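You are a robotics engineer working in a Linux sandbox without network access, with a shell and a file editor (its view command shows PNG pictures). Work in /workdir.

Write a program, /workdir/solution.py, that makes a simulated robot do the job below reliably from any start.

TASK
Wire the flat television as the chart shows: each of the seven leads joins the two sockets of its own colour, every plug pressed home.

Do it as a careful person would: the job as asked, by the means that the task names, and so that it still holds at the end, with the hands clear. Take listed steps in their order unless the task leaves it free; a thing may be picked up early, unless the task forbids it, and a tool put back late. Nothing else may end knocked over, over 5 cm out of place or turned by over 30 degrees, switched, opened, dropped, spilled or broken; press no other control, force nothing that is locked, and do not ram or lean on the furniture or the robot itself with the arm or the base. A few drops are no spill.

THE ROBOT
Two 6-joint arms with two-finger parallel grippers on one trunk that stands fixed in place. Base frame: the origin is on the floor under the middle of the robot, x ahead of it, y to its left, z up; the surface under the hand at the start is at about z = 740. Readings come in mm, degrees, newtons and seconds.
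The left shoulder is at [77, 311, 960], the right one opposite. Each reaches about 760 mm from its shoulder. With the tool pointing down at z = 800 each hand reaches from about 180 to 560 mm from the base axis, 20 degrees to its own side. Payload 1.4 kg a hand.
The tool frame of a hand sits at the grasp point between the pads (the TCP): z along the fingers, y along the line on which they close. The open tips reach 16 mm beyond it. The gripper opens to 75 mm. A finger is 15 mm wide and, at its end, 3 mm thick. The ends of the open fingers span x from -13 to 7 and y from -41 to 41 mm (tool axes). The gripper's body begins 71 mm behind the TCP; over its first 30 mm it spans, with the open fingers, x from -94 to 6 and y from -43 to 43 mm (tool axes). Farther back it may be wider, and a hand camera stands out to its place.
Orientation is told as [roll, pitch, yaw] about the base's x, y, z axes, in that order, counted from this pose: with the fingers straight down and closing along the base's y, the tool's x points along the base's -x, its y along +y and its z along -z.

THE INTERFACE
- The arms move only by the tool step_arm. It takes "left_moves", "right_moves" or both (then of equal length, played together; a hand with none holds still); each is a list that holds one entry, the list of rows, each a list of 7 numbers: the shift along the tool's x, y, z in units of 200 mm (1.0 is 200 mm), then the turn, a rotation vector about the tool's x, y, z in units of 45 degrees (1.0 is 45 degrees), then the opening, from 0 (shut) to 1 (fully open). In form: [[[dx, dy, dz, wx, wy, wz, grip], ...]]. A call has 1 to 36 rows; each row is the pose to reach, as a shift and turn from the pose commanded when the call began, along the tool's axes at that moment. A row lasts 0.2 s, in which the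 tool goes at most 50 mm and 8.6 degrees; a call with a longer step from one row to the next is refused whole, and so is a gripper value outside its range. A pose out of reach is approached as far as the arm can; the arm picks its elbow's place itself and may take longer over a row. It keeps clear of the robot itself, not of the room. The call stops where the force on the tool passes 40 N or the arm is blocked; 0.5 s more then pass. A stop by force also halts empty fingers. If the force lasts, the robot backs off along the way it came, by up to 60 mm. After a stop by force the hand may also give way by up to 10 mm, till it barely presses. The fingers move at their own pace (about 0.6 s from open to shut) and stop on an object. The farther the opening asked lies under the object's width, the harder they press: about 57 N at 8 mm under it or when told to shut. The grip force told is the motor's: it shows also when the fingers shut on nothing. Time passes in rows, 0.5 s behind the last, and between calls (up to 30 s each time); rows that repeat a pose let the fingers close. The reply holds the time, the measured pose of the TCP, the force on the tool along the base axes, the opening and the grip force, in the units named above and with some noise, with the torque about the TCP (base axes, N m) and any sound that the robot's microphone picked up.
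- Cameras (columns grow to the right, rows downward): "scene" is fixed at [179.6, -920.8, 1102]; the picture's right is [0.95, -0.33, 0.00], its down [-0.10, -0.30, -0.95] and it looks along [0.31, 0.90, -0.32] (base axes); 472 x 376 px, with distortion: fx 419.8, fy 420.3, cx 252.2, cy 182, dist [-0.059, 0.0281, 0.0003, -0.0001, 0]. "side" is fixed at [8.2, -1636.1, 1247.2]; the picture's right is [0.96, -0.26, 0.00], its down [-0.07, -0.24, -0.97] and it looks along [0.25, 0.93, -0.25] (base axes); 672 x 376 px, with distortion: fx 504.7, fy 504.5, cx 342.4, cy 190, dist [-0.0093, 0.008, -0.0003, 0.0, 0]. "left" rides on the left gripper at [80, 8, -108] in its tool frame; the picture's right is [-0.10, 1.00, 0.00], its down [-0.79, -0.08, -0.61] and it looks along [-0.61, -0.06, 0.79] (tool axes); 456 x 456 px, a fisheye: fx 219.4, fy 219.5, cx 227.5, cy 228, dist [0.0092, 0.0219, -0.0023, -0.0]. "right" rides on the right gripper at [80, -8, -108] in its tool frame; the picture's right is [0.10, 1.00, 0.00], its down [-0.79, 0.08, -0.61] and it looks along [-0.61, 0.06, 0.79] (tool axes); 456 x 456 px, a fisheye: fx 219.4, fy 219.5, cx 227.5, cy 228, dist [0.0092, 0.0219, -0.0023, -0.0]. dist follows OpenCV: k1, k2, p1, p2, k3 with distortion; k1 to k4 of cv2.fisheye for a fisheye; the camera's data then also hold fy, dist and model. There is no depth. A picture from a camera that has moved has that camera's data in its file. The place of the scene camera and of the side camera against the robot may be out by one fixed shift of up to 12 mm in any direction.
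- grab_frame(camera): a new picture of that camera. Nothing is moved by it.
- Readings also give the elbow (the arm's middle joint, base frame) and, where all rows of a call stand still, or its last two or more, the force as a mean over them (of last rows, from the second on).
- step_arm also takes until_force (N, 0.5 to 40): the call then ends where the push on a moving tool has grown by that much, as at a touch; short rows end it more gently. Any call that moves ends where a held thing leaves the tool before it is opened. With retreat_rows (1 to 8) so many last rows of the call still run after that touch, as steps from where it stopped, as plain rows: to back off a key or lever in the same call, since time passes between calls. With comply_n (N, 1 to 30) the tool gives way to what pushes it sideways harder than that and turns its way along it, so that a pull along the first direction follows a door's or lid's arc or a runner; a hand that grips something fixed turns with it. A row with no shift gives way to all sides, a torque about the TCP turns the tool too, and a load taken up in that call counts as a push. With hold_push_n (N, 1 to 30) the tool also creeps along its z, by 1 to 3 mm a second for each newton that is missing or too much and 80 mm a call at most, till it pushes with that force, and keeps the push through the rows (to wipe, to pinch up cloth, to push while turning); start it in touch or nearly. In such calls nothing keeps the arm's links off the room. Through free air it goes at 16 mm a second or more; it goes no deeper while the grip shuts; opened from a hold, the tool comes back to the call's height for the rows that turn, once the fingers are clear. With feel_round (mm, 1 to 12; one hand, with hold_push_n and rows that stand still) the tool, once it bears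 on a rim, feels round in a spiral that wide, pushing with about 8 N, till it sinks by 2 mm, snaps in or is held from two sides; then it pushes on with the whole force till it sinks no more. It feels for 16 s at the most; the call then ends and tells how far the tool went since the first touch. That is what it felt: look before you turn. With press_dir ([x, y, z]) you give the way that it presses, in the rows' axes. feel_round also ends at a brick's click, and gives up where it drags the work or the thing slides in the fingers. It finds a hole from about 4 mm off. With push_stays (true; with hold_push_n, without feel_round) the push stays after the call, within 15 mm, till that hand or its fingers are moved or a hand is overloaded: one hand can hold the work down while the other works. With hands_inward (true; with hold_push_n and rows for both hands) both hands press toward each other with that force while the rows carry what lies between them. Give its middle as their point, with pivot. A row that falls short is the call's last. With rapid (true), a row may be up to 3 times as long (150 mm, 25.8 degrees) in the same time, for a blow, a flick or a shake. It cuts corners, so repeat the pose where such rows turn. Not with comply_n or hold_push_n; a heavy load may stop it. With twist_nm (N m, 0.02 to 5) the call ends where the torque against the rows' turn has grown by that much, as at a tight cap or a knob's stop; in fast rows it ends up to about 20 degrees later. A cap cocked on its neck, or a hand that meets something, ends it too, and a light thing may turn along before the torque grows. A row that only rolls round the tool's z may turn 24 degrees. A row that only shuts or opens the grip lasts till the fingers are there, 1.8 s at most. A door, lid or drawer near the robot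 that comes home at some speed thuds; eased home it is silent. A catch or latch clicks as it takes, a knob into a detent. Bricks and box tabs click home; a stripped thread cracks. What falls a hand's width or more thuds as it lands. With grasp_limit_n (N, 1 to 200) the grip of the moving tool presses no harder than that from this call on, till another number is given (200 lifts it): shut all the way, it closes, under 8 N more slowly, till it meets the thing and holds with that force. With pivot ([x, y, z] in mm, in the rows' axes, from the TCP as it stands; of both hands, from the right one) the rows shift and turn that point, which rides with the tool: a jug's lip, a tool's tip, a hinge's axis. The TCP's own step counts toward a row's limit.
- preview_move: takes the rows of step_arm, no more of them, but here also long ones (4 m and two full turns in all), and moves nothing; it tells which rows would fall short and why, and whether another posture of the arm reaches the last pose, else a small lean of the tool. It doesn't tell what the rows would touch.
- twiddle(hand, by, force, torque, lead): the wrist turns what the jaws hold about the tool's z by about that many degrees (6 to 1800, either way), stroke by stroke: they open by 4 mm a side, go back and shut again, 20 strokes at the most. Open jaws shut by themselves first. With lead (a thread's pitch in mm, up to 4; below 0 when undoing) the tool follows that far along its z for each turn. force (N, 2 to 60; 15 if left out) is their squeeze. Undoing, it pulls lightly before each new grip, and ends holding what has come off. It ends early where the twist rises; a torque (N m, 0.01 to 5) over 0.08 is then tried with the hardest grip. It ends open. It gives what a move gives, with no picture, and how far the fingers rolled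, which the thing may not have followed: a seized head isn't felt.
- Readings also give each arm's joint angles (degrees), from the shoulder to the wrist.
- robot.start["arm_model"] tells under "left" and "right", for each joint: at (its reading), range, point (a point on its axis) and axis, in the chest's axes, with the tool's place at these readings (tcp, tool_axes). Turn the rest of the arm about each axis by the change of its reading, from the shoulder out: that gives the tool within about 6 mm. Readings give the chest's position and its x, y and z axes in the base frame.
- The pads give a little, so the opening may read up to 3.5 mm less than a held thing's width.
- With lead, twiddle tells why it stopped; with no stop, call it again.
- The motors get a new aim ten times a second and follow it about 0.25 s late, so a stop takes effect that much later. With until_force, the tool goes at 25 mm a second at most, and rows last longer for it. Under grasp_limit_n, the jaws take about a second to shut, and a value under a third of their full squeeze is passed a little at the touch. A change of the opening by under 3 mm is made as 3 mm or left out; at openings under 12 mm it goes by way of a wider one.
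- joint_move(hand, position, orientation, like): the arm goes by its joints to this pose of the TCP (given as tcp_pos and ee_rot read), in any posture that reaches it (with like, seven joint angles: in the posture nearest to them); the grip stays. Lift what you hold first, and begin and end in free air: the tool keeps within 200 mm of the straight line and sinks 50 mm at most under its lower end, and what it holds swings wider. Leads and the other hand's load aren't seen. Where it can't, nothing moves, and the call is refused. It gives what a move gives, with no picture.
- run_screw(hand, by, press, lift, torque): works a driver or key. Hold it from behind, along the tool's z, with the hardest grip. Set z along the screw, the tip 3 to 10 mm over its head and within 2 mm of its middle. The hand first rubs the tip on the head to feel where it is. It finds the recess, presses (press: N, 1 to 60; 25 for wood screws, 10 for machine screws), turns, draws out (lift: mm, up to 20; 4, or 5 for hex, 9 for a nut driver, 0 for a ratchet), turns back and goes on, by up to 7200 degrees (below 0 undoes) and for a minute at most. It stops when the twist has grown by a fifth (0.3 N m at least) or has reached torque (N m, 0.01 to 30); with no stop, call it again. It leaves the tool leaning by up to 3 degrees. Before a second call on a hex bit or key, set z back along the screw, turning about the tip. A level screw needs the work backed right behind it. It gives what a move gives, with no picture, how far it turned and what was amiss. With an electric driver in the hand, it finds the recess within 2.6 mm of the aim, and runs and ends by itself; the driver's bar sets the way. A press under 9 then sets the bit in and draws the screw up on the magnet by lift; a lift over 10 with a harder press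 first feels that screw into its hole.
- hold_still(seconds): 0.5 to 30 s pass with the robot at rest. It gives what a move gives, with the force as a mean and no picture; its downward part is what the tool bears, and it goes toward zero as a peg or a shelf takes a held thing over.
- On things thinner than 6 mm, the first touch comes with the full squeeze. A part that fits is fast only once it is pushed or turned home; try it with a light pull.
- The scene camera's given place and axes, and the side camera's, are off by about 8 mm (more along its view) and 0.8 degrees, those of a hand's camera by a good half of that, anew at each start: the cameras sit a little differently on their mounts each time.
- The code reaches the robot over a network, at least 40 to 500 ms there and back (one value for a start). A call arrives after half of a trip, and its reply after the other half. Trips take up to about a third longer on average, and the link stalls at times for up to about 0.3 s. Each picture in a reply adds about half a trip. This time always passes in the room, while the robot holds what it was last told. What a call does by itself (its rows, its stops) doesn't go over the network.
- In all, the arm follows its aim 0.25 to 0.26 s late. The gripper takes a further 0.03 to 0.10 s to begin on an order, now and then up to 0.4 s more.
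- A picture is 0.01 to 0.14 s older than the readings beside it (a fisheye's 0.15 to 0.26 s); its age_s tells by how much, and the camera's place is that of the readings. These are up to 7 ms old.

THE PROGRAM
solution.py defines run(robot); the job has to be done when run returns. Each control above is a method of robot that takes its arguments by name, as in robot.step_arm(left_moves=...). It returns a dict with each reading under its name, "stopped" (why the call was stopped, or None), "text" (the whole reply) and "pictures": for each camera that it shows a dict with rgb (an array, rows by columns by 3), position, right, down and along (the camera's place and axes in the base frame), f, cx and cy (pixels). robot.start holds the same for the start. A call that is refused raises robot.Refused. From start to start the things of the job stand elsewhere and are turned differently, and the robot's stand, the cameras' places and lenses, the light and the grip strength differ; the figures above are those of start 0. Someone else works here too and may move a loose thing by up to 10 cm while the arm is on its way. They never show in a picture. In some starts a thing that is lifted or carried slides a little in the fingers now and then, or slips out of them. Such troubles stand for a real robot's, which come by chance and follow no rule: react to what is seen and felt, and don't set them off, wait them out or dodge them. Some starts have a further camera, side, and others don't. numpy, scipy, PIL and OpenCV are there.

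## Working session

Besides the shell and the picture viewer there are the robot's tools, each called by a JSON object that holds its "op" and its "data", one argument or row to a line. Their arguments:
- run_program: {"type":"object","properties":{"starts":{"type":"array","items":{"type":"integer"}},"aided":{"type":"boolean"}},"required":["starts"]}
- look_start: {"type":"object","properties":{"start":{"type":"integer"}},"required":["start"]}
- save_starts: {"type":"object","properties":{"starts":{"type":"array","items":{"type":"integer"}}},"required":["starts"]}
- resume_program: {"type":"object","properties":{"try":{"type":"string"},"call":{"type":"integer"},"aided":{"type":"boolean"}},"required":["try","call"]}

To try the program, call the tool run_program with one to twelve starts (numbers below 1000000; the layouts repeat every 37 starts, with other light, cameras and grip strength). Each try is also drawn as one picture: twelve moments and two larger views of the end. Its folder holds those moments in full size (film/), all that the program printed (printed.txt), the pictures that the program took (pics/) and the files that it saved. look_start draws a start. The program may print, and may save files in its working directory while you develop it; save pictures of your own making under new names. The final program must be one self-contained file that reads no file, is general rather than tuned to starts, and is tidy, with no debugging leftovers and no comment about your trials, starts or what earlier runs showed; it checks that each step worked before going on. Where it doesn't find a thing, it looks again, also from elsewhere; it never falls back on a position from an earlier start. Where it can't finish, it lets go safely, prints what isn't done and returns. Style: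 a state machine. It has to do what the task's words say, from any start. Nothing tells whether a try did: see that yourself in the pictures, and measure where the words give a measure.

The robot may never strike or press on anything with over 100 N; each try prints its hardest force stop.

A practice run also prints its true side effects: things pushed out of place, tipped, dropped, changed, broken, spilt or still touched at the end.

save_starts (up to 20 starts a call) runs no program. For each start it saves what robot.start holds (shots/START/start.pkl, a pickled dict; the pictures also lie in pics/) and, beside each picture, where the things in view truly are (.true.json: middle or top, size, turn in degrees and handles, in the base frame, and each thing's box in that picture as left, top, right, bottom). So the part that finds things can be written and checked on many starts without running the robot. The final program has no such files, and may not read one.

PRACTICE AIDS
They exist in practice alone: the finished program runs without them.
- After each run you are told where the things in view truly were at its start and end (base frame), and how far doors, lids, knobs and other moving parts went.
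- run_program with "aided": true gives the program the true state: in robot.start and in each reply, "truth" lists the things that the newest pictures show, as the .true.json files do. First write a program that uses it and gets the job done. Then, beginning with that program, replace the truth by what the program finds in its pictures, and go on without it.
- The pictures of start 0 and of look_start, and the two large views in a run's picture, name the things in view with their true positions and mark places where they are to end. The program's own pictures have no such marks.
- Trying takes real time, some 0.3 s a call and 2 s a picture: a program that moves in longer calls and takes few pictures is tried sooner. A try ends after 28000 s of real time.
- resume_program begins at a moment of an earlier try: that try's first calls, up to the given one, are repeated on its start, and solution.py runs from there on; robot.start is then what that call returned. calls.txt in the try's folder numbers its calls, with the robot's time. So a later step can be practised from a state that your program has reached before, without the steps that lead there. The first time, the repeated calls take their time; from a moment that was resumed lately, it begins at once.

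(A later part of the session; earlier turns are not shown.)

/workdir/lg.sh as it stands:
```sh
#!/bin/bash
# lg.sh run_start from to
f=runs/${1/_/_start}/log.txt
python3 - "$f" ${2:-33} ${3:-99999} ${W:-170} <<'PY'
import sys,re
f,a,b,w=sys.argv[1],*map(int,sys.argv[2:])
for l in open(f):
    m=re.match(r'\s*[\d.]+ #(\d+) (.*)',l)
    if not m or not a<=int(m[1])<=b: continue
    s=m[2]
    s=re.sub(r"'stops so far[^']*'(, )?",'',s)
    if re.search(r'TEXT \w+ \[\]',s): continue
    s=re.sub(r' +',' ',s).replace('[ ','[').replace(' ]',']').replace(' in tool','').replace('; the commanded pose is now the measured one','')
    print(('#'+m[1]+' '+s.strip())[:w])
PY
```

{"op": "run_program", "data": {
  "starts": [0,1,2,4,5,6,7,10,13,18],
  "aided": true
}}

```text
start 0: the program ran to its end; ended at 3521 s after 1439 calls; force stops 1, the hardest at 40 N; side effects: none; picture: runs/032_start0/film.png
truly, at the start (base frame, mm): brown lead middle [603.0, -294.0, 744.0]; brown plug middle [500.0, -335.0, 748.0], turned -69.0 degrees; brown plug middle [706.0, -254.0, 748.0], turned -69.0 degrees; orange lead middle [415.0, 338.0, 744.0]; orange plug middle [306.0, 286.0, 748.0], turned -64.0 degrees; orange plug middle [524.0, 391.0, 748.0], turned -64.0 degrees; red lead middle [591.0, -430.0, 744.0]; red plug middle [470.0, -473.0, 748.0], turned -71.0 degrees; red plug middle [712.0, -388.0, 748.0], turned -71.0 degrees; blue lead middle [479.0, 258.0, 744.0]; blue plug middle [357.0, 267.0, 748.0], turned -94.0 degrees; blue plug middle [600.0, 248.0, 748.0], turned -94.0 degrees; yellow lead middle [538.0, 290.0, 744.0]; yellow plug middle [410.0, 295.0, 748.0], turned -92.0 degrees; yellow plug middle [666.0, 287.0, 748.0], turned -92.0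 degrees; white lead middle [489.0, -271.0, 744.0]
truly, at the end (base frame, mm): brown lead middle [603.0, -295.0, 744.0]; brown plug middle [500.0, -335.0, 748.0], turned -69.0 degrees; brown plug middle [706.0, -254.0, 748.0], turned -69.0 degrees; orange lead middle [563.0, 95.0, 799.0]; orange plug middle [561.0, 28.0, 786.0], turned -11.0 degrees; orange plug middle [534.0, 129.0, 786.0], turned -9.0 degrees; red lead middle [452.0, 3.0, 846.0]; red plug middle [452.0, -59.0, 786.0], turned -13.0 degrees; red plug middle [474.0, 58.0, 786.0], turned 169.0 degrees; blue lead middle [508.0, -70.0, 843.0]; blue plug middle [547.0, -37.0, 786.0], turned -9.0 degrees; blue plug middle [471.0, -114.0, 786.0], turned -10.0 degrees; yellow lead middle [356.0, -163.0, 809.0]; yellow plug middle [435.0, -168.0, 786.0], turned -9.0 degrees; yellow plug middle [315.0, -168.0, 786.0], turned 170.0 degrees; white lead middle [369.0, 7.0, 804.0]
Not wired: brown.
seated 12 cpu 715

start 1: the program ran to its end; ended at 2036 s after 1022 calls; force stops 2, the hardest at 40 N; side effects: none; picture: runs/032_start1/film.png
truly, at the start (base frame, mm): brown lead middle [459.0, -244.0, 744.0]; brown plug middle [353.0, -213.0, 748.0], turned -106.0 degrees; brown plug middle [565.0, -275.0, 748.0], turned -106.0 degrees; orange lead middle [474.0, 483.0, 744.0]; orange plug middle [354.0, 487.0, 748.0], turned -96.0 degrees; orange plug middle [595.0, 489.0, 748.0], turned -86.0 degrees; red lead middle [442.0, -355.0, 744.0]; red plug middle [315.0, -370.0, 748.0], turned -83.0 degrees; red plug middle [570.0, -340.0, 748.0], turned -83.0 degrees; blue lead middle [421.0, 333.0, 744.0]; blue plug middle [308.0, 380.0, 748.0], turned -113.0 degrees;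 blue plug middle [533.0, 285.0, 748.0], turned -113.0 degrees; yellow lead middle [322.0, 399.0, 744.0]; yellow plug middle [194.0, 406.0, 748.0], turned -93.0 degrees; yellow plug middle [450.0, 393.0, 748.0], turned -93.0 degrees; white lead middle [407.0, -151.0, 744.0]
truly, at the end (base frame, mm): brown lead middle [264.0, 259.0, 816.0]; brown plug middle [229.0, 249.0, 786.0], turned 2.0 degrees; brown plug middle [306.0, 223.0, 786.0], turned 1.0 degrees; orange lead middle [422.0, 191.0, 807.0]; orange plug middle [387.0, 230.0, 786.0], turned 1.0 degrees; orange plug middle [436.0, 136.0, 786.0], turned 2.0 degrees; red lead middle [345.0, 91.0, 849.0]; red plug middle [347.0, 28.0, 786.0], turned 2.0 degrees; red plug middle [344.0, 149.0, 786.0], turned 3.0 degrees; blue lead middle [396.0, 22.0, 843.0]; blue plug middle [435.0, 71.0, 786.0], turned 1.0 degrees; blue plug middle [379.0, -21.0, 786.0], turned 0.0 degrees; yellow lead middle [269.0, -108.0, 809.0]; yellow plug middle [238.0, -107.0, 786.0], turned -177.0 degrees; yellow plug middle [355.0, -82.0, 786.0], turned -179.0 degrees; white lead middle [263.0, 69.0, 848.0]
All seven leads are wired.
seated 14 cpu 265

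start 2: the program ran to its end; ended at 1378 s after 619 calls; force stops 0; side effects: none; picture: runs/032_start2/film.png
truly, at the start (base frame, mm): brown lead middle [291.0, -249.0, 744.0]; brown plug middle [195.0, -192.0, 748.0], turned -123.0 degrees; brown plug middle [387.0, -302.0, 748.0], turned -120.0 degrees; orange lead middle [419.0, 484.0, 744.0]; orange plug middle [304.0, 448.0, 748.0], turned -72.0 degrees; orange plug middle [534.0, 521.0, 748.0], turned -73.0 degrees; red lead middle [423.0, -359.0, 744.0]; red plug middle [299.0, -326.0, 748.0], turned -105.0 degrees; red plug middle [546.0, -392.0, 748.0], turned -105.0 degrees; blue lead middle [393.0, 283.0, 744.0]; blue plug middle [271.0, 285.0, 748.0], turned -91.0 degrees; blue plug middle [514.0, 280.0, 748.0], turned -91.0 degrees; yellow lead middle [327.0, 366.0, 744.0]; yellow plug middle [200.0, 376.0, 748.0], turned -94.0 degrees; yellow plug middle [455.0, 357.0, 748.0], turned -94.0 degrees; white lead middle [367.0, -230.0, 744.0]
truly, at the end (base frame, mm): brown lead middle [366.0, 201.0, 821.0]; brown plug middle [399.0, 164.0, 786.0], turned -179.0 degrees; brown plug middle [323.0, 192.0, 786.0], turned -179.0 degrees; orange lead middle [516.0, 138.0, 803.0]; orange plug middle [481.0, 170.0, 786.0], turned -179.0 degrees; orange plug middle [528.0, 75.0, 786.0], turned -179.0 degrees; red lead middle [436.0, 30.0, 849.0]; red plug middle [438.0, -31.0, 786.0], turned 1.0 degrees; red plug middle [437.0, 90.0, 786.0], turned 0.0 degrees; blue lead middle [505.0, -40.0, 845.0]; blue plug middle [527.0, 11.0, 786.0], turned -180.0 degrees; blue plug middle [468.0, -80.0, 786.0], turned 180.0 degrees; yellow lead middle [363.0, -174.0, 807.0]; yellow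 plug middle [444.0, -141.0, 786.0], turned 1.0 degrees; yellow plug middle [326.0, -165.0, 786.0], turned 0.0 degrees; white lead middle [357.0, 31.0, 802.0]
All seven leads are wired.
seated 14 cpu 150

start 4: the program ran to its end; ended at 1601 s after 826 calls; force stops 0; side effects: none; picture: runs/032_start4/film.png
truly, at the start (base frame, mm): brown lead middle [494.0, -366.0, 744.0]; brown plug middle [384.0, -377.0, 748.0], turned -84.0 degrees; brown plug middle [604.0, -354.0, 748.0], turned -84.0 degrees; orange lead middle [408.0, 375.0, 744.0]; orange plug middle [297.0, 327.0, 748.0], turned -66.0 degrees; orange plug middle [518.0, 424.0, 748.0], turned -66.0 degrees; red lead middle [600.0, -383.0, 744.0]; red plug middle [472.0, -375.0, 748.0], turned -93.0 degrees; red plug middle [728.0, -390.0, 748.0], turned -93.0 degrees; blue lead middle [506.0, 258.0, 744.0]; blue plug middle [384.0, 263.0, 748.0], turned -93.0 degrees; blue plug middle [627.0, 252.0, 748.0], turned -93.0 degrees; yellow lead middle [508.0, 301.0, 744.0]; yellow plug middle [380.0, 311.0, 748.0], turned -100.0 degrees; yellow plug middle [637.0, 297.0, 748.0], turned -95.0 degrees; white lead middle [417.0, -255.0, 744.0]
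truly, at the end (base frame, mm): brown lead middle [382.0, 155.0, 827.0]; brown plug middle [434.0, 149.0, 786.0], turned 174.0 degrees; brown plug middle [362.0, 188.0, 786.0], turned 173.0 degrees; orange lead middle [517.0, 107.0, 809.0]; orange plug middle [516.0, 144.0, 786.0], turned -6.0 degrees; orange plug middle [549.0, 44.0, 786.0], turned 171.0 degrees; red lead middle [447.0, 31.0, 801.0]; red plug middle [461.0, 70.0, 786.0], turned -8.0 degrees; red plug middle [444.0, -48.0, 786.0], turned -9.0 degrees; blue lead middle [507.0, -63.0, 796.0]; blue plug middle [538.0, -21.0, 786.0], turned -10.0 degrees; blue plug middle [467.0, -102.0, 786.0], turned 170.0 degrees; yellow lead middle [357.0, -158.0, 801.0]; yellow plug middle [434.0, -158.0, 786.0], turned -6.0 degrees; yellow plug middle [315.0, -165.0, 786.0], turned 171.0 degrees; white lead middle [355.0, 13.0, 801.0]
All seven leads are wired.
seated 14 cpu 195

start 5: the program ran to its end; ended at 2886 s after 1500 calls; force stops 6, the hardest at 40 N; side effects: none; picture: runs/032_start5/film.png
truly, at the start (base frame, mm): brown lead middle [416.0, -224.0, 744.0]; brown plug middle [307.0, -204.0, 748.0], turned -101.0 degrees; brown plug middle [524.0, -246.0, 748.0], turned -104.0 degrees; orange lead middle [320.0, 538.0, 744.0]; orange plug middle [201.0, 559.0, 748.0], turned -100.0 degrees; orange plug middle [439.0, 517.0, 748.0], turned -100.0 degrees; red lead middle [319.0, -259.0, 744.0]; red plug middle [192.0, -275.0, 748.0], turned -83.0 degrees; red plug middle [446.0, -244.0, 748.0], turned -83.0 degrees; blue lead middle [321.0, 394.0, 744.0]; blue plug middle [202.0, 419.0, 748.0], turned -104.0 degrees; blue plug middle [440.0, 364.0, 748.0], turned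 -107.0 degrees; yellow lead middle [433.0, 380.0, 744.0]; yellow plug middle [306.0, 376.0, 748.0], turned -80.0 degrees; yellow plug middle [560.0, 370.0, 748.0], turned -95.0 degrees; white lead middle [333.0, -169.0, 744.0]
truly, at the end (base frame, mm): brown lead middle [333.0, 279.0, 822.0]; brown plug middle [371.0, 259.0, 787.0], turned -180.0 degrees; brown plug middle [295.0, 287.0, 786.0], turned -179.0 degrees; orange lead middle [474.0, 222.0, 846.0]; orange plug middle [453.0, 264.0, 786.0], turned -1.0 degrees; orange plug middle [500.0, 170.0, 786.0], turned 180.0 degrees; red lead middle [407.0, 136.0, 805.0]; red plug middle [410.0, 65.0, 786.0], turned -179.0 degrees; red plug middle [409.0, 185.0, 786.0], turned 180.0 degrees; blue lead middle [459.0, 44.0, 792.0]; blue plug middle [499.0, 105.0, 786.0], turned -178.0 degrees; blue plug middle [440.0, 16.0, 787.0], turned 0.0 degrees; yellow lead middle [344.0, -36.0, 828.0]; yellow plug middle [415.0, -45.0, 786.0], turned 2.0 degrees; yellow plug middle [298.0, -69.0, 786.0], turned -1.0 degrees; white lead middle [319.0, 128.0, 798.0]
KeyError('cap')
seated 14 cpu 402

start 6: the program ran to its end; ended at 1980 s after 910 calls; force stops 7, the hardest at 46 N; side effects: none; picture: runs/032_start6/film.png
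truly, at the start (base frame, mm): brown lead middle [479.0, -205.0, 745.0]; brown plug middle [389.0, -269.0, 748.0], turned -52.0 degrees; brown plug middle [572.0, -145.0, 748.0], turned -60.0 degrees; orange lead middle [313.0, 423.0, 745.0]; orange plug middle [201.0, 378.0, 748.0], turned -68.0 degrees; orange plug middle [425.0, 468.0, 748.0], turned -68.0 degrees; red lead middle [418.0, -351.0, 744.0]; red plug middle [300.0, -302.0, 748.0], turned -112.0 degrees; red plug middle [536.0, -399.0, 748.0], turned -112.0 degrees; blue lead middle [352.0, 309.0, 744.0]; blue plug middle [231.0, 300.0, 748.0], turned -86.0 degrees; blue plug middle [474.0, 318.0, 748.0], turned -86.0 degrees; yellow lead middle [424.0, 355.0, 744.0]; yellow plug middle [298.0, 335.0, 748.0], turned -81.0 degrees; yellow plug middle [551.0, 376.0, 748.0], turned -81.0 degrees; white lead middle [345.0, -244.0, 743.0]
truly, at the end (base frame, mm): brown lead middle [288.0, 166.0, 837.0]; brown plug middle [330.0, 176.0, 786.0], turned -172.0 degrees; brown plug middle [251.0, 190.0, 786.0], turned 11.0 degrees; orange lead middle [426.0, 158.0, 799.0]; orange plug middle [410.0, 195.0, 786.0], turned 9.0 degrees; orange plug middle [472.0, 109.0, 786.0], turned -170.0 degrees; red lead middle [388.0, 52.0, 849.0]; red plug middle [400.0, -11.0, 786.0], turned 10.0 degrees; red plug middle [379.0, 109.0, 786.0], turned 11.0 degrees; blue lead middle [467.0, -5.0, 845.0]; blue plug middle [481.0, 45.0, 786.0], turned -171.0 degrees; blue plug middle [438.0, -54.0, 786.0], turned -172.0 degrees; yellow lead middle [347.0, -133.0, 803.0]; yellow plug middle [423.0, -118.0, 786.0], turned 11.0 degrees; yellow plug middle [311.0, -160.0, 786.0], turned -171.0 degrees; white lead middle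 [309.0, 41.0, 805.0]
All seven leads are wired.
seated 14 cpu 294

start 7: the program ran to its end; ended at 1241 s after 660 calls; force stops 1, the hardest at 40 N; side effects: none; picture: runs/032_start7/film.png
truly, at the start (base frame, mm): brown lead middle [418.0, -269.0, 744.0]; brown plug middle [309.0, -254.0, 748.0], turned -98.0 degrees; brown plug middle [528.0, -283.0, 748.0], turned -98.0 degrees; orange lead middle [521.0, 533.0, 744.0]; orange plug middle [401.0, 548.0, 748.0], turned -97.0 degrees; orange plug middle [641.0, 518.0, 748.0], turned -97.0 degrees; red lead middle [369.0, -348.0, 744.0]; red plug middle [241.0, -363.0, 748.0], turned -83.0 degrees; red plug middle [496.0, -333.0, 748.0], turned -83.0 degrees; blue lead middle [377.0, 386.0, 744.0]; blue plug middle [256.0, 404.0, 748.0], turned -99.0 degrees; blue plug middle [497.0, 367.0, 748.0], turned -99.0 degrees; yellow lead middle [354.0, 435.0, 744.0]; yellow plug middle [227.0, 456.0, 748.0], turned -100.0 degrees; yellow plug middle [480.0, 414.0, 748.0], turned -100.0 degrees; white lead middle [366.0, -176.0, 744.0]
truly, at the end (base frame, mm): brown lead middle [355.0, 288.0, 819.0]; brown plug middle [398.0, 254.0, 786.0], turned -175.0 degrees; brown plug middle [321.0, 277.0, 786.0], turned -176.0 degrees; orange lead middle [495.0, 204.0, 815.0]; orange plug middle [480.0, 265.0, 786.0], turned -176.0 degrees; orange plug middle [532.0, 172.0, 786.0], turned 5.0 degrees; red lead middle [442.0, 121.0, 849.0]; red plug middle [448.0, 61.0, 786.0], turned 4.0 degrees; red plug middle [440.0, 182.0, 786.0], turned 3.0 degrees; blue lead middle [509.0, 54.0, 846.0]; blue plug middle [534.0, 108.0, 786.0], turned -177.0 degrees; blue plug middle [482.0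, 14.0, 786.0], turned -176.0 degrees; yellow lead middle [394.0, -89.0, 817.0]; yellow plug middle [461.0, -48.0, 786.0], turned 5.0 degrees; yellow plug middle [344.0, -78.0, 786.0], turned 4.0 degrees; white lead middle [374.0, 121.0, 809.0]
All seven leads are wired.
seated 14 cpu 152

start 10: the program ran to its end; ended at 1514 s after 823 calls; force stops 0; side effects: none; picture: runs/032_start10/film.png
truly, at the start (base frame, mm): brown lead middle [403.0, -258.0, 744.0]; brown plug middle [296.0, -233.0, 748.0], turned -98.0 degrees; brown plug middle [509.0, -287.0, 748.0], turned -103.0 degrees; orange lead middle [599.0, 423.0, 744.0]; orange plug middle [480.0, 440.0, 748.0], turned -98.0 degrees; orange plug middle [719.0, 406.0, 748.0], turned -98.0 degrees; red lead middle [503.0, -306.0, 744.0]; red plug middle [377.0, -330.0, 748.0], turned -79.0 degrees; red plug middle [629.0, -283.0, 748.0], turned -79.0 degrees; blue lead middle [536.0, 284.0, 744.0]; blue plug middle [414.0, 292.0, 748.0], turned -94.0 degrees; blue plug middle [657.0, 276.0, 748.0], turned -94.0 degrees; yellow lead middle [408.0, 319.0, 744.0]; yellow plug middle [281.0, 304.0, 748.0], turned -83.0 degrees; yellow plug middle [535.0, 335.0, 748.0], turned -83.0 degrees; white lead middle [424.0, -255.0, 745.0]
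truly, at the end (base frame, mm): brown lead middle [397.0, 206.0, 804.0]; brown plug middle [451.0, 181.0, 786.0], turned 175.0 degrees; brown plug middle [379.0, 218.0, 787.0], turned 174.0 degrees; orange lead middle [571.0, 126.0, 835.0]; orange plug middle [534.0, 178.0, 786.0], turned 176.0 degrees; orange plug middle [570.0, 79.0, 786.0], turned 174.0 degrees; red lead middle [481.0, 38.0, 849.0]; red plug middle [469.0, -17.0, 786.0], turned 173.0 degrees; red plug middle [481.0, 103.0, 786.0], turned -8.0 degrees; blue lead middle [536.0, -32.0, 845.0]; blue plug middle [562.0, 15.0, 786.0], turned -7.0 degrees; blue plug middle [494.0, -70.0, 786.0], turned -8.0 degrees; yellow lead middle [399.0, -162.0, 806.0]; yellow plug middle [463.0, -127.0, 786.0], turned -4.0 degrees; yellow plug middle [343.0, -138.0, 786.0], turned -7.0 degrees; white lead middle [393.0, 36.0, 848.0]
All seven leads are wired.
seated 14 cpu 178

start 13: the program ran to its end; ended at 1529 s after 809 calls; force stops 0; side effects: none; picture: runs/032_start13/film.png
truly, at the start (base frame, mm): brown lead middle [405.0, -212.0, 744.0]; brown plug middle [296.0, -231.0, 748.0], turned -80.0 degrees; brown plug middle [514.0, -193.0, 748.0], turned -80.0 degrees; orange lead middle [503.0, 548.0, 744.0]; orange plug middle [398.0, 607.0, 748.0], turned -119.0 degrees; orange plug middle [609.0, 489.0, 748.0], turned -119.0 degrees; red lead middle [557.0, -284.0, 744.0]; red plug middle [444.0, -226.0, 748.0], turned -117.0 degrees; red plug middle [671.0, -343.0, 748.0], turned -117.0 degrees; blue lead middle [423.0, 383.0, 744.0]; blue plug middle [302.0, 396.0, 748.0], turned -96.0 degrees; blue plug middle [544.0, 368.0, 748.0], turned -97.0 degrees; yellow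 lead middle [550.0, 421.0, 744.0]; yellow plug middle [422.0, 421.0, 748.0], turned -90.0 degrees; yellow plug middle [678.0, 420.0, 748.0], turned -90.0 degrees; white lead middle [384.0, -130.0, 744.0]
truly, at the end (base frame, mm): brown lead middle [396.0, 280.0, 818.0]; brown plug middle [437.0, 265.0, 787.0], turned -179.0 degrees; brown plug middle [360.0, 291.0, 786.0], turned -178.0 degrees; orange lead middle [535.0, 207.0, 834.0]; orange plug middle [519.0, 271.0, 786.0], turned -180.0 degrees; orange plug middle [567.0, 177.0, 786.0], turned 0.0 degrees; red lead middle [449.0, 127.0, 822.0]; red plug middle [478.0, 71.0, 786.0], turned 180.0 degrees; red plug middle [475.0, 190.0, 786.0], turned 3.0 degrees; blue lead middle [542.0, 62.0, 847.0]; blue plug middle [566.0, 112.0, 786.0], turned -179.0 degrees; blue plug middle [509.0, 21.0, 786.0], turned -180.0 degrees; yellow lead middle [414.0, -43.0, 798.0]; yellow plug middle [485.0, -39.0, 786.0], turned 3.0 degrees; yellow plug middle [367.0, -65.0, 786.0], turned -178.0 degrees; white lead middle [401.0, 128.0, 813.0]
All seven leads are wired.
seated 14 cpu 207

start 18: the program ran to its end; ended at 2810 s after 1379 calls; force stops 0; side effects: none; picture: runs/032_start18/film.png
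truly, at the start (base frame, mm): brown lead middle [387.0, -173.0, 745.0]; brown plug middle [281.0, -149.0, 748.0], turned -111.0 degrees; brown plug middle [493.0, -158.0, 748.0], turned -70.0 degrees; orange lead middle [313.0, 539.0, 744.0]; orange plug middle [193.0, 547.0, 748.0], turned -93.0 degrees; orange plug middle [434.0, 533.0, 748.0], turned -91.0 degrees; red lead middle [450.0, -304.0, 744.0]; red plug middle [327.0, -268.0, 748.0], turned -106.0 degrees; red plug middle [572.0, -340.0, 748.0], turned -107.0 degrees; blue lead middle [490.0, 372.0, 744.0]; blue plug middle [368.0, 380.0, 748.0], turned -94.0 degrees; blue plug middle [611.0, 364.0, 748.0], turned -94.0 degrees; yellow lead middle [325.0, 430.0, 744.0]; yellow plug middle [204.0, 389.0, 748.0], turned -71.0 degrees; yellow plug middle [447.0, 472.0, 748.0], turned -71.0 degrees; white lead middle [362.0, -162.0, 744.0]
truly, at the end (base frame, mm): brown lead middle [276.0, 286.0, 809.0]; brown plug middle [252.0, 307.0, 786.0], turned 3.0 degrees; brown plug middle [329.0, 284.0, 786.0], turned 4.0 degrees; orange lead middle [429.0, 225.0, 824.0]; orange plug middle [411.0, 293.0, 786.0], turned -179.0 degrees; orange plug middle [462.0, 200.0, 786.0], turned 3.0 degrees; red lead middle [373.0, 151.0, 849.0]; red plug middle [376.0, 90.0, 786.0], turned 3.0 degrees; red plug middle [370.0, 211.0, 786.0], turned 3.0 degrees; blue lead middle [425.0, 87.0, 842.0]; blue plug middle [463.0, 135.0, 786.0], turned 2.0 degrees; blue plug middle [409.0, 42.0, 786.0], turned 1.0 degrees; yellow lead middle [321.0, -59.0, 806.0]; yellow plug middle [387.0, -19.0, 786.0], turned 4.0 degrees; yellow plug middle [270.0, -48.0, 786.0], turned 3.0 degrees; white lead middle [405.0, -209.0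, 746.0]
Not wired: white.
seated 12 cpu 547
```

```bash
cd /workdir && cp -r src dev/src_032 && python sm.py 032
```

```text
0: [None] SV#0 [green] F#32 TH#49 TH#64!gives TH#87!gives TH#107 S#128+P S#145+P [orange] F#158 TO#173 TH#193 S#215+P TO#263 TO#283 LAY#300(thud) U#302(pop) TO#319 TH#332 S#359+P TO#376 S#393+p+P [white] F#433 TH#452!bad TH#468 TO#481 TH#501 S#514+P TO#531 S#548+P!OOR [brown] F#571!nolead F#591!nolead F#611!nolead F#631!nolead F#651!nolead F#671!nolead F#691!nolead F#711!nolead [red] F#731 TO#746 TH#763 S#778+P TO#795 S#812+P [blue] F#827 TH#842 TO#855 TH#875 S#890----+P TO#968 S#985+P [yellow] F#998 TH#1013 TO#1026 TH#1046 S#1061+P TO#1077!reach TO#1082 S#1099+P [brown] F#1112!nolead F#1132!nolead F#1152!nolead F#1172!nolead F#1192!nolead F#1212!nolead F#1232!nolead F#1252!nolead F#1272!nolead F#1292!nolead F#1312!nolead F#1332!nolead F#1352!nolead F#1372!nolead F#1392!nolead F#1412!nolead [None] I#1432 END#1438
1: [None] SV#0 [red] F#32 TH#47 S#62+P S#75+P [brown] F#90 TO#105 TO#122 TH#139 S#153+P S#166+P [white] F#183!far F#195!far F#207!far F#219 TO#246 TO#263 TO#280 TH#297 S#312+P TO#329 TO#346!OOR TO#350!OOR S#358+P [green] F#371 TH#386 S#403+P TO#418 S#431+P [blue] F#446 TO#461 TO#478 TH#495 S#508+P S#521+P [yellow] F#536!gone F#542 TH#557 TO#570 TH#590!OOR TH#600 S#618+P TO#633 S#650-+P [orange] F#682 TO#697 TH#714 S#733+P TO#746 S#763+P [None] I#778!OOR I#786!OOR I#794!OOR I#802!OOR I#810!OOR I#818!OOR I#826!OOR I#834!OOR I#842!OOR I#850!OOR I#858!OOR I#866!OOR I#874!OOR I#882!OOR I#890!OOR I#898!OOR I#906!OOR I#914!OOR I#922!OOR I#930!OOR I#938!OOR I#946!OOR I#954!OOR I#962!OOR I#970!OOR I#978!OOR I#986!OOR I#994!OOR I#1002!OOR I#1010!OOR END#1019
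2: [None] SV#0 [green] F#32 TO#47 TH#60 S#83-+P S#119+P [white] F#132 TH#149 S#170+P TO#185 S#198+P [red] F#209 TH#224 S#241+P S#254+P [blue] F#269 TH#290 S#305+P S#322+P [yellow] F#339 TH#354!OOR TH#361!bad TH#381 S#396+P TO#410 S#423+P [orange] F#438 TO#453 TH#470 S#486+P TO#501 S#518+P [brown] F#535 TH#550 S#565+P TO#578 S#593+P [None] I#609 END#618
4: [None] SV#0 [blue] F#32 TO#47 TO#64 TH#80 S#93+P S#108+P [green] F#121 TO#136 TO#153 TH#171 S#184+P S#197+P [yellow] F#212 TH#227!pinch TH#244 TO#257 TH#277 S#292-+P TO#323 S#340+P [orange] F#355 TO#372 TH#389 S#404+P TO#421 S#438+P [white] F#455 TH#472 TO#487 TH#507 S#526+P TO#545 S#562+P [brown] F#575 TO#590 TO#607 TH#624 S#642+P S#661-+P [red] F#686 TO#703 TO#720 TH#733 S#753+P S#768+p+P [None] I#816 END#825
5: [None] SV#0 [green] F#32 TO#49 TH#62!OOR TH#71!noplug TH#82!noplug TH#91 S#107!noin S#176!noin TO#245 TH#268!gives TH#288 S#311+p+p+P TO#362 S#379+P [white] F#394 TH#417!gives TH#435!gives TH#455 S#472+P TO#485 S#500+P [red] F#515(thud)!DROP F#532 TH#551 S#568+P TO#583 S#602!shift S#618!shift TO#628 TO#645 S#662+P [blue] F#679 TO#694 TH#707!noplug TH#713 S#738---!noin S#832-+P S#891+P [yellow] F#908 TH#923 TO#938 TH#958 S#977--+P TO#1020 S#1037+P [brown] F#1052!DROP F#1069 TH#1090 S#1105+P TO#1120 TO#1133!reach TO#1141 TO#1158 S#1175+P [orange] F#1191 TO#1206 TH#1223 S#1237+P TO#1253 S#1270+P [None] I#1283!OOR I#1291!OOR I#1299!OOR I#1307!OOR I#1315!OOR I#1323!OOR I#1331!OOR I#1339!OOR I#1347!OOR I#1355!OOR I#1363!OOR I#1371!OOR I#1379!OOR I#1387!OOR I#1395!OOR I#1403!OOR I#1411!OOR I#1419!OOR I#1427!OOR I#1435!OOR I#1443!OOR I#1451!OOR I#1459!OOR I#1467!OOR I#1475!OOR I#1483!OOR I#1491 END#1500
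6: [None] SV#0 [white] F#32 TH#53!noplug TH#59!noplug TH#65 S#82-+P S#114+P [red] F#131 TH#152 S#167+P S#184+P [blue] F#197 TH#218 S#233+P S#249--!shift S#294--!shift TO#338 TO#355 S#372+P [orange] F#388 TO#403 TH#420 S#434-+P TO#464 S#481+P [green] F#494 TH#509 S#524+p+P TO#572 S#585-+P [yellow] F#623 TH#642 TO#655 TH#675 S#690+P TO#707 S#724!tv S#734+P [brown] F#747 TH#762 TO#775 TH#795 S#821+P TO#864 S#881+P [None] I#903 END#909
7: [None] SV#0 [green] F#32 TO#53 TO#70 TH#91 S#106+P S#121-+P [white] F#151 TH#166!gives TH#184 S#203+P TO#221 S#236+P [red] F#251 TH#266 S#281+P S#296+P [blue] F#313 TH#334 S#349+P S#364+P [yellow] F#381 TH#396 S#411+P TO#426 S#439+P [orange] F#457 TO#472!reach TO#477 TH#494 S#509+P TO#528 S#545+P [brown] F#560 TH#575 S#592+P TO#607 S#622-+P [None] I#650 END#659
10: [None] SV#0 [blue] F#32 TO#47 TO#64 TH#77 S#92+P S#109+P [orange] F#126 TO#141 TH#158 S#173+P TO#194 S#209+P [red] F#226 TO#241 TO#258 TH#271 S#288+P S#311+P [white] F#328 TH#349 S#364+P S#381+P [green] F#396 TH#411 TO#424 TH#444!bad TH#468 S#483+P TO#498 S#515+P [yellow] F#530 TH#545 S#560+P TO#578 S#593--+P [brown] F#634 TH#649 S#670+P TO#686 S#699------!noin S#775--+P [None] I#813 END#822
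13: [None] SV#0 [green] F#32 TH#53 S#68+P S#83+P [white] F#101 TO#116 TO#129 TH#146!noplug TH#157 S#177+P TO#190 S#207-+P [red] F#232 TO#247 TO#264 TH#281 S#301+P S#320+P [blue] F#333!gives F#351 TO#368 TO#385 TH#402 S#419+P S#436+P [yellow] F#451 TH#466 TO#479 TH#499!pinch TH#522 S#535+P TO#552 S#572+P [brown] F#585 TH#600 S#615+P TO#630 TO#643!reach TO#648 TO#665 S#691+P [orange] F#706 TO#721 TH#738 S#753+P TO#768 S#785+P [None] I#802 END#808
18: [None] SV#0 [green] F#32 TO#53 TH#66 S#87!shift S#130---+P S#233-+P [white] F#261 TH#280 TO#295 TH#315!noplug TH#321!noplug TH#327!noplug TH#333!noplug LAY#339 F#343!far F#355!far F#369!pinch F#401 TH#428!noplug TH#434!noplug TO#440 TO#453 TO#470 TH#487!noplug TH#493!noplug TH#499!noplug TO#505 TH#522!noplug TH#528!noplug TH#534!noplug TH#543!noplug LAY#549 [red] F#553 TH#568 S#583+P S#598+P [blue] F#613 TO#638 TO#655 TH#672 S#691+P S#706+P [yellow] F#721 TO#740 TO#753 TH#770 S#785-+P TO#815 S#832+P [orange] F#847 TO#862 TH#879 S#892+P TO#905 S#922+P [brown] F#937 TH#952 TO#965 TH#985!bad TH#1009!bad TH#1033!bad TH#1057!gives LAY#1077 F#1081 TH#1096 S#1111+P TO#1124 S#1141+P [white] F#1156!pinch F#1193!pinch F#1232 TH#1259!gives TH#1273!gives TH#1295!noplug TH#1301 TO#1329 TH#1349!noplug TH#1362!noplug LAY#1368 [None] I#1372 END#1378
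{'END': 10, 'F': 108, 'F!DROP': 2, 'F!far': 5, 'F!gives': 1, 'F!gone': 1, 'F!nolead': 24, 'F!pinch': 3, 'I': 65, 'I!OOR': 56, 'LAY': 5, 'S': 147, 'S!OOR': 1, 'S!noin': 4, 'S!shift': 5, 'S!tv': 1, 'SV': 10, 'TH': 127, 'TH!OOR': 3, 'TH!bad': 6, 'TH!gives': 9, 'TH!noplug': 22, 'TH!pinch': 2, 'TO': 123, 'TO!OOR': 2, 'TO!reach': 4, 'U': 1, 'enterFalse': 39, 'enterTrue': 142, 'pressFalse': 5, 'pressTrue': 137}
```

```bash
cd /workdir && W=260 ./lg.sh 032_1 778 790; W=260 ./lg.sh 032_5 1283 1292; grep -h "out of reach" runs/032_start*/log.txt | grep TEXT | sed 's/.*TEXT//' | cut -c1-200 | sed 's/[0-9]\+/N/g' | sort | uniq -c | sort -rn | head
```

```text
#778 rise lag [9.9 10.1]
#778 INSPECT None left ('left', ('orange', 0), -90, False) {}
#781 plug l 0.70 [-10.7 109.4 139.5] 9 -4 d [0.4 0.2 -1.7 2.8 -1. -1.] err [9.4 -4.4 1.7]
#781 plug l 0.67 [-60.5 -48.9 151.4] 13 -2 d [1. 0.2 -0.5 -0.6 3. 1.1] err [5. -5.7 0.6]
#781 plug l 0.61 [137.4 -75.8 115.3] 13 -8 d [0.5 0.1 -1.7 -4. 2.3 -5.1] err
#781 plug l 0.93 [-6.6 -141.7 141.9] 8 1 d [0.7 0.4 -1.6 2.7 -1.6 4.] err [2.5 -4.1 1.3]
#781 plug l 0.71 [15.3 -203.2 139.1] 7 -2 d [0.6 -0. -1.2 -1.1 -3.6 0.7] err [1.7 -3.3 0.7]
#781 plug l 0.68 [140.5 -8.3 114.5] 12 -1 d [0.5 0.4 -1.2 -10.5 1.3 1.6] err
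#781 plug l 0.52 [-58.6 16.1 148.4] 10 -4 d [2.2 0.1 -2.5 1.3 0.2 -0.8] err [4.8 -5.7 2.6]
#781 plug l 0.84 [29.9 26.7 134.6] 12 -3 d [-0.1 -0.1 -0.4 8. 2.4 -0.5] err [7.7 -4.5 0.1]
#781 plug l 0.78 [75.2 -176.3 128.1] 12 0 d [-0. -0.3 -1.2 -0.9 1.6 2.8] err
#781 plug l 0.72 [69.7 100.6 125.7] 12 -2 d [-0. 0.3 -1.3 -2.6 2.1 0.6] err [8.4 -2.2 0.8]
#781 plug l 0.86 [24.3 -95. 136.1] 8 -2 d [-0.2 -1.5 -1.4 -1.9 -2.3 0.5] err [5.3 -4.7 0.9]
#781 plug l 0.55 [78.1 -100.1 126.5] 10 -5 d [-0.6 -1.1 -1.4 5.6 -0.1 -2.] err
#782 TEXT step_arm ["left hand out of reach, approached as far as the arm can: row 10 (row 10: the arm would meet the robot's body; short by 19.0 mm and 2.0 degrees)"]
#784 SETBACK a move was stopped (out of reach)
#784 RECOVER None left {}
#786 INSPECT None left ('left', ('orange', 0), -90, False) {}
#789 plug l 0.69 [-24.6 98.5 147.4] 9 0 d [0.3 0.6 -1. 1.8 -0.8 -0.7] err [7.9 -4. 1.]
#789 plug l 0.64 [-66.3 -62.6 155.4] 11 1 d [1. 0.4 -0.7 -0.8 1.6 0.6] err [4.8 -5.3 0.1]
#789 plug l 0.51 [131.5 -78.5 121.7] 6 1 d [-1.1 0.6 -1.2 -6.1 -3.9 0.1] err
#789 plug l 0.86 [-8.2 -153.2 145.9] 7 4 d [-0. -0.3 -0.9 2.3 -2.3 3.7] err [3.6 -5. -0.2]
#789 plug l 0.73 [16.7 -214.3 143.] 7 2 d [-0.4 -1.6 0.2 1. -2.2 1.5] err [3.4 -5.4 -1.5]
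#789 plug l 0.52 [131. -12.9 121.6] -1 1 d [-1.2 -1.2 -1.1 -2.2 -10.5 0.3] err
#789 plug l 0.70 [-68.1 2.3 153.9] 7 0 d [1.9 0.2 -2.2 0.7 -2.1 -0.2] err [4.5 -5.4 1.8]
#789 plug l 0.72 [20.1 17.7 141.] 10 0 d [-0.3 -0.1 -0.2 7.5 0.8 -0.1] err [7. -4.9 -0.1]
#789 plug l 0.81 [75.9 -182.9 132.2] 11 3 d [-0.2 -0.5 -0.5 -1.1 1.4 3.] err
#789 plug l 0.73 [56.5 92.8 133.7] 11 1 d [0.3 -0.4 -1.1 0. 1.9 1.] err [6.6 -3.8 1.]
#789 plug l 0.86 [21. -103.5 139.4] 9 2 d [0.2 -0.9 -2.1 -3.5 -0.6 1.3] err [4.8 -4.4 1.3]
#789 plug l 0.48 [75.7 -106.4 131.5] 13 -1 d [0.2 -1.1 -0.9 5.4 3.3 -1.8] err
#790 TEXT step_arm ["left hand out of reach, approached as far as the arm can: row 9 (row 9: the arm would meet the robot's body; short by 18.0 mm and 2.0 degrees)"]
#1283 rise lag [12.8 13.3]
#1283 INSPECT None left ('left', ('orange', 0), -90, False) {}
#1286 plug l 0.70 [-63.9 -54.9 151.5] 4 -3 d [0.2 0.1 -0.6 0.5 -5.6 -0.8] err [-6.2 8.5 0.7]
#1286 plug l 0.55 [23.3 -97.7 137.7] 15 -1 d [1. 1.5 -0.1 0.8 5.4 1.5] err [-7. 7.5 -0.7]
#1286 plug l 0.64 [134.7 -80.2 116.6] 11 -5 d [0.1 1.3 -2.5 -4.5 1.6 -2.1] err
#1286 plug l 0.83 [-10.3 -147.3 144.2] 10 -3 d [-0.9 0.4 0.3 2. 0.5 -0.2] err [-3.5 6.1 -2.2]
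#1286 plug l 0.90 [12.7 -208.7 139.7] 9 -3 d [0.3 0.2 -0.8 0.3 -0.9 -0.5] err [-3.1 6.3 -0.5]
#1286 plug l 0.73 [76. -104.5 127.7] 10 -4 d [-0.3 0.2 -1.4 6.7 0.8 -1.2] err
#1286 plug l 0.45 [71.3 93.6 128.6] 22 0 d [3.9 -0.8 0.2 4.7 12.4 1.8] err [-13.2 5.6 -1.4]
#1286 plug l 0.97 [139.1 -13.8 118.5] 9 -6 d [1.1 0.6 0.5 0.9 -0.1 -3.1] err
#1286 plug l 0.77 [-62.7 9.7 150.1] 6 -3 d [0.6 -0.5 -1.2 -4.9 -3.6 -0.1] err [-7.4 8.4 1.6]
#1286 plug l 0.69 [26.8 22.3 136.5] 11 1 d [-0.9 1.1 0.1 5.2 1.2 4.] err [-6.8 7.3 -0.4]
#1286 plug l 0.73 [73. -181.2 130.9] 8 -2 d [-0.3 0.4 0.6 -1.1 -1. 0.7] err
#1286 plug l 0.56 [-13.7 103.4 141.1] 7 1 d [-0.1 -0.1 -1.3 -4.4 -2.5 3.7] err [-8.3 9.1 1.7]
#1287 TEXT step_arm ["left hand out of reach, approached as far as the arm can: row 11 (row 11: the arm would meet the robot's body; short by 29.0 mm and 2.0 degrees)"]
#1289 SETBACK a move was stopped (out of reach)
#1289 RECOVER None left {}
#1291 INSPECT None left ('left', ('orange', 0), -90, False) {}
     58  step_arm ["left hand out of reach, approached as far as the arm can: row N (row N: the arm would meet the robot's body; short by N.N mm and N.N degrees)"]
      4  step_arm ["right hand out of reach, approached as far as the arm can: row N (row N: the arm would meet the robot's body; short by N.N mm and N.N degrees)"]
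      2  step_arm ['left hand out of reach, approached as far as the arm can: row N (row N: the arm would meet the other arm; short by N.N mm and N.N degrees)']
      1  step_arm ["left hand out of reach, approached as far as the arm can: row N (row N: the arm can't take that pose from this posture; short by N.N mm and N.N degrees)"]
```

```bash
cd /workdir && W=150 ./lg.sh 032_0 571 592; W=150 ./lg.sh 032_0 20 32 | grep lead; cat dev/lv.py | head -50
```

```text
#571 FETCH brown left ('right', ('brown', 0), 90, False) {}
#591 SETBACK the lead was not found
#591 RECOVER brown left {}
#591 FETCH brown left ('right', ('brown', 0), 90, False) {}
#29 lead yellow 0.68 [647.3 290.9 744.] [396.8 301.1 744.]
#29 lead green 0.75 [625.4 353.2 744.] [399.8 285.3 744.]
#29 lead blue 0.91 [347.4 269.9 744.] [583.9 254.3 744.]
#29 lead orange 0.94 [295. 290.4 744.] [507.9 394.9 744.]
#29 lead white 0.67 [365.1 -263.8 744.] [601.3 -277.3 744.]
#29 lead red 0.52 [470.4 -474.4 744.] [705.6 -388.8 744.]
#32 lead yellow 0.9 [402. 301.5 744.] [652. 291.1 744.]
#32 lead green 0.93 [387. 285.9 744.] [614.3 353.2 744.]
#32 lead white 0.68 [367.3 -259.9 744.] [603.5 -275.2 744.]
#32 lead red 0.94 [472.7 -472. 744.] [707.9 -385.4 744.]
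from u import *
def looks(run):
    d=glob.glob(f'/workdir/runs/{run}')[0]; L=pickle.load(open(d+'/L.pkl','rb'))
    fs=sorted((f for f in glob.glob(d+'/pics/*.png') if '/000_' not in f),key=lambda f:int(os.path.basename(f).split('_')[0]))
    for r,f in zip(L,fs): r['file']=f
    return L
def mkview(r):
    p=dict(r['pic']); p['rgb']=cv2.imdecode(p['rgb'],1) if p['rgb'] is not None else cv2.imread(r['file'])[:,:,::-1]; return View(p,r['tool'],r['mount'],r['gap'],r['bal'])
def show(r,rad=45,sc=4,gain=150,draw=True):
    v=mkview(r); pts=[]; c=None; t=f"#{r['n']} {r['h'][0]} {r['state']}"
    for f in r['fits']:
        if f[0]=='plug':
            _,col,prior,spread,pose,fo=f; P=PLUGS[col].outline(v,pose)[0]; pts.append((v.project(put(pose,P)),(0,0,255) if not pts else (255,0,255))); c=v.project(put(pose,[(0,0,3)]))[0]; t+=f' {fo:.2f}'
        if f[0]=='tv':
            P=TV_SHARP.outline(v,f[1])[0]; pts.append((v.project(put(f[1],P)),(255,255,0)))
        if f[0]=='lead' and f[2] is not None and f[3]>.4: pts.append((v.project(f[2]),(0,0,255)))
    if c is None or rad>200: c=(228,228); sc=rad*sc/228; rad=228
    return label(crop(v,c,rad,sc,pts if draw else [],gain),t)
if __name__=='__main__':
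    ims=[]; rad=float(os.environ.get('R',45)); sc=float(os.environ.get('S',340))/2/rad
    for a in sys.argv[1:]:
        run,ns=a.split(':'); L=looks(run.replace('_','_start'))
        for n in ns.split(','):
            lo,hi=(n.split('-')*2)[:2]
            ims+=[show(r,rad,sc,draw=not os.environ.get('RAW')) for r in L if int(lo)<=r['n']<=int(hi)]
    sheet(ims,int(os.environ.get('N',4)))
```

```bash
cd /workdir && R=228 S=456 N=2 RAW=1 python dev/lv.py 032_0:571-577; W=150 ./lg.sh 032_5 1120 1145 | grep -v "opt "; grep -h -B3 "out of reach," runs/032_start{0,1,2,5}/log.txt | grep -v "plug l\|plug r" | cut -c1-210 | grep -v "^--" | awk '!/INSPECT/' | grep -v "#\(7[89]\|8\|9\|10\|12[89]\|13\|14\)[0-9]" | head -30
```

```text
#1120 rise lag [9.6 9.9]
#1120 TAKE_OVER brown left 40 ('left', ('brown', 1), -90, True) {'right': (-86, 12, 'n')}
#1120 pass 0.27 [418. 248. 934.] [84. 74. 113.] [-47. 81. 64.]
#1122 plug r 0.82 [17. 0. 10.2] -85 -89 d [0. -0.8 0.3 0.2 -1.7 1.3] err [-8.8 7.1 1.7]
#1123 plug l 0.78 [0.1 -7.3 61.3] 45 89 d [-4.3 -5.5 -1.9 6.9 -0.5 -1.6] err [-12.2 12.2 -2.8]
#1125 plug l 0.69 [3.8 5. 40.3] 51 87 d [2.1 3.3 1. 3.3 1. -1.8] err [-11.1 9.7 -1.7]
#1127 plug l 0.68 [4.1 2.3 24.7] 52 88 d [0.8 1.1 0.1 1.6 0.5 1.7] err [-10.5 8.9 -0.8]
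#1129 plug l 0.71 [4. -0.1 10.5] 50 89 d [1.1 -1.2 0.1 -2.3 0.3 0.8] err [-10.1 10.2 -0.]
#1130 grip left 0 gap 12.2 z [391.4 268.4 937.4]
#1131 grip right 26.0 gap 25.8 z [415.7 247.5 934.]
#1133 plug l 0.72 [3.7 -0.1 10.2] 50 -89 d [-0.1 -0. -0.3 0. 0.9 1.] err [-10.7 12.2 -0.6]
#1133 TAKE_OVER brown right -90 ('left', ('brown', 1), -90, True) {'left': (50, 4, 'n')}
#1133 pass 0.21 [339. 319. 936.] [-55. 78. 177.] [36. 89. 53.]
#1136 plug l 0.70 [2.4 -0.1 12.7] 50 -89 d [-0.1 2.7 0.6 0.1 1. 1.2] err [-14.5 5.3 -0.5]
#1136 plug l 0.76 [2.2 -0.2 13.4] 51 -89 d [-0.2 3.4 0.8 1.6 1.1 1.3] err [-14.1 4.9 -0.9]
#1138 hands 1.64 skew [0. 0. 0.] -> [0.8 -0.4 7.1] giver [18.5 10.1 51.9]
#1138 SETBACK the plug is out of reach
#1138 RECOVER brown right {'left': (51, 3, 'n')}
#1139 TEXT step_arm ["right hand out of reach, approached as far as the arm can: row 2 (row 2: the arm would meet the robot's body; short by 8.0 mm an
#1141 TAKE_OVER brown right -90 ('left', ('brown', 1), -90, True) {'left': (51, 3, 'n')}
#1141 pass 0.00 [362. 283. 949.] [-64. 77. 180.] [26. 92. 52.]
#1143 plug l 0.74 [1.9 -0.2 13.8] 51 89 d [-0.2 0.4 0. -0.1 0.8 -1.4] err [-12.6 3.8 -0.6]
#1145 hands 1.54 skew [0. 0. 0.] -> [-0.4 0.9 3.7] giver [40.7 -1.8 54.5]
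1208.3 #566   push [ 0. -0. -1.] F [1.7 2.7 2. ]
1208.3 #566  PRESS True
1208.3 #566 RELEASE white left  ('left', ('white', 0), -90, False) {'left': (52, 1, 'n')}
1208.3 #567    TEXT step_arm ["left hand out of reach, approached as far as the arm can: row 1 (row 1: the arm can't take that pose from this posture; short by 0.0 mm and 3.0 degrees)"]
 708.1 #346 TAKE_OVER white left -90 ('right', ('white', 1), 90, False) {'right': (45, 10, 'n')}
 708.1 #346   pass 0.10 [268. 153. 940.] [69. 40. 79.] [-96.  50. 145.]
 708.1 #347    TEXT step_arm ["left hand out of reach, approached as far as the arm can: row 19 (row 19: the arm would meet the robot's body; short by 2.0 mm and 4.0 degrees)"]
 724.1 #354    hands 1.55 skew [0. 0. 0.] -> [ 4.7 -1.5 -4.8] giver in tool [33.8 -7.4 68.3]
 724.1 #355    TEXT step_arm ["left hand out of reach, approached as far as the arm can: row 4 (row 4: the arm would meet the robot's body; short by 5.0 mm and 1.0 degrees)"]
1229.8 #593   offer 0.23 [ 349.  -30. 1140.] [ -60.   43. -125.]
1237.5 #596   gripcost 0.05
1237.5 #597    TEXT step_arm ["right hand out of reach, approached as far as the arm can: row 12 (row 12: the arm would meet the robot's body; short by 6.0 mm and 8.0 degrees)"]
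1245.2 #598 SETBACK a move was stopped (out of reach)
1245.2 #598 RECOVER yellow right   {'left': (-90, 11, 'w')}
1245.2 #599    TEXT step_arm ["right hand out of reach, approached as far as the arm can: row 1 (row 1: the arm would meet the robot's body; short by 22.0 mm and 0.0 degrees)"]
 799.1 #354   offer 0.64 [ 364. -154. 1121.] [ -71.   53. -122.]
 807.5 #357   gripcost 0.07
 807.5 #358    TEXT step_arm ["right hand out of reach, approached as far as the arm can: row 7 (row 7: the arm would meet the robot's body; short by 4.0 mm and 5.0 degrees)"]
 145.0 #65   gripcost 11.45
 145.0 #65    opt 6 1.9 [ 340.7  -79.2 1126.2   55.6   33.6  -78.7] 0.6
 145.0 #65   offer 1.90 [ 341.  -79. 1126.] [ 56.  34. -79.]
 145.0 #66    TEXT step_arm ['left hand out of reach, approached as far as the arm can: row 24 (row 24: the arm would meet the other arm; short by 5.0 mm and 2.0 degrees)']
 160.0 #68 SETBACK a move was stopped (out of reach)
 160.0 #68 RECOVER green left   {'right': (57, 2, 'n')}
 160.0 #69    TEXT step_arm ['left hand out of reach, approached as far as the arm can: row 1 (row 1: the arm would meet the other arm; short by 12.0 mm and 0.0 degrees)']
2259.0 #1138    hands 1.64 skew [0. 0. 0.] -> [ 0.8 -0.4  7.1] giver in tool [18.5 10.1 51.9]
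2259.0 #1138 SETBACK the plug is out of reach
2259.0 #1138 RECOVER brown right   {'left': (51, 3, 'n')}
2259.0 #1139    TEXT step_arm ["right hand out of reach, approached as far as the arm can: row 2 (row 2: the arm would meet the robot's body; short by 8.0 mm and 0.0 degrees)"]
```

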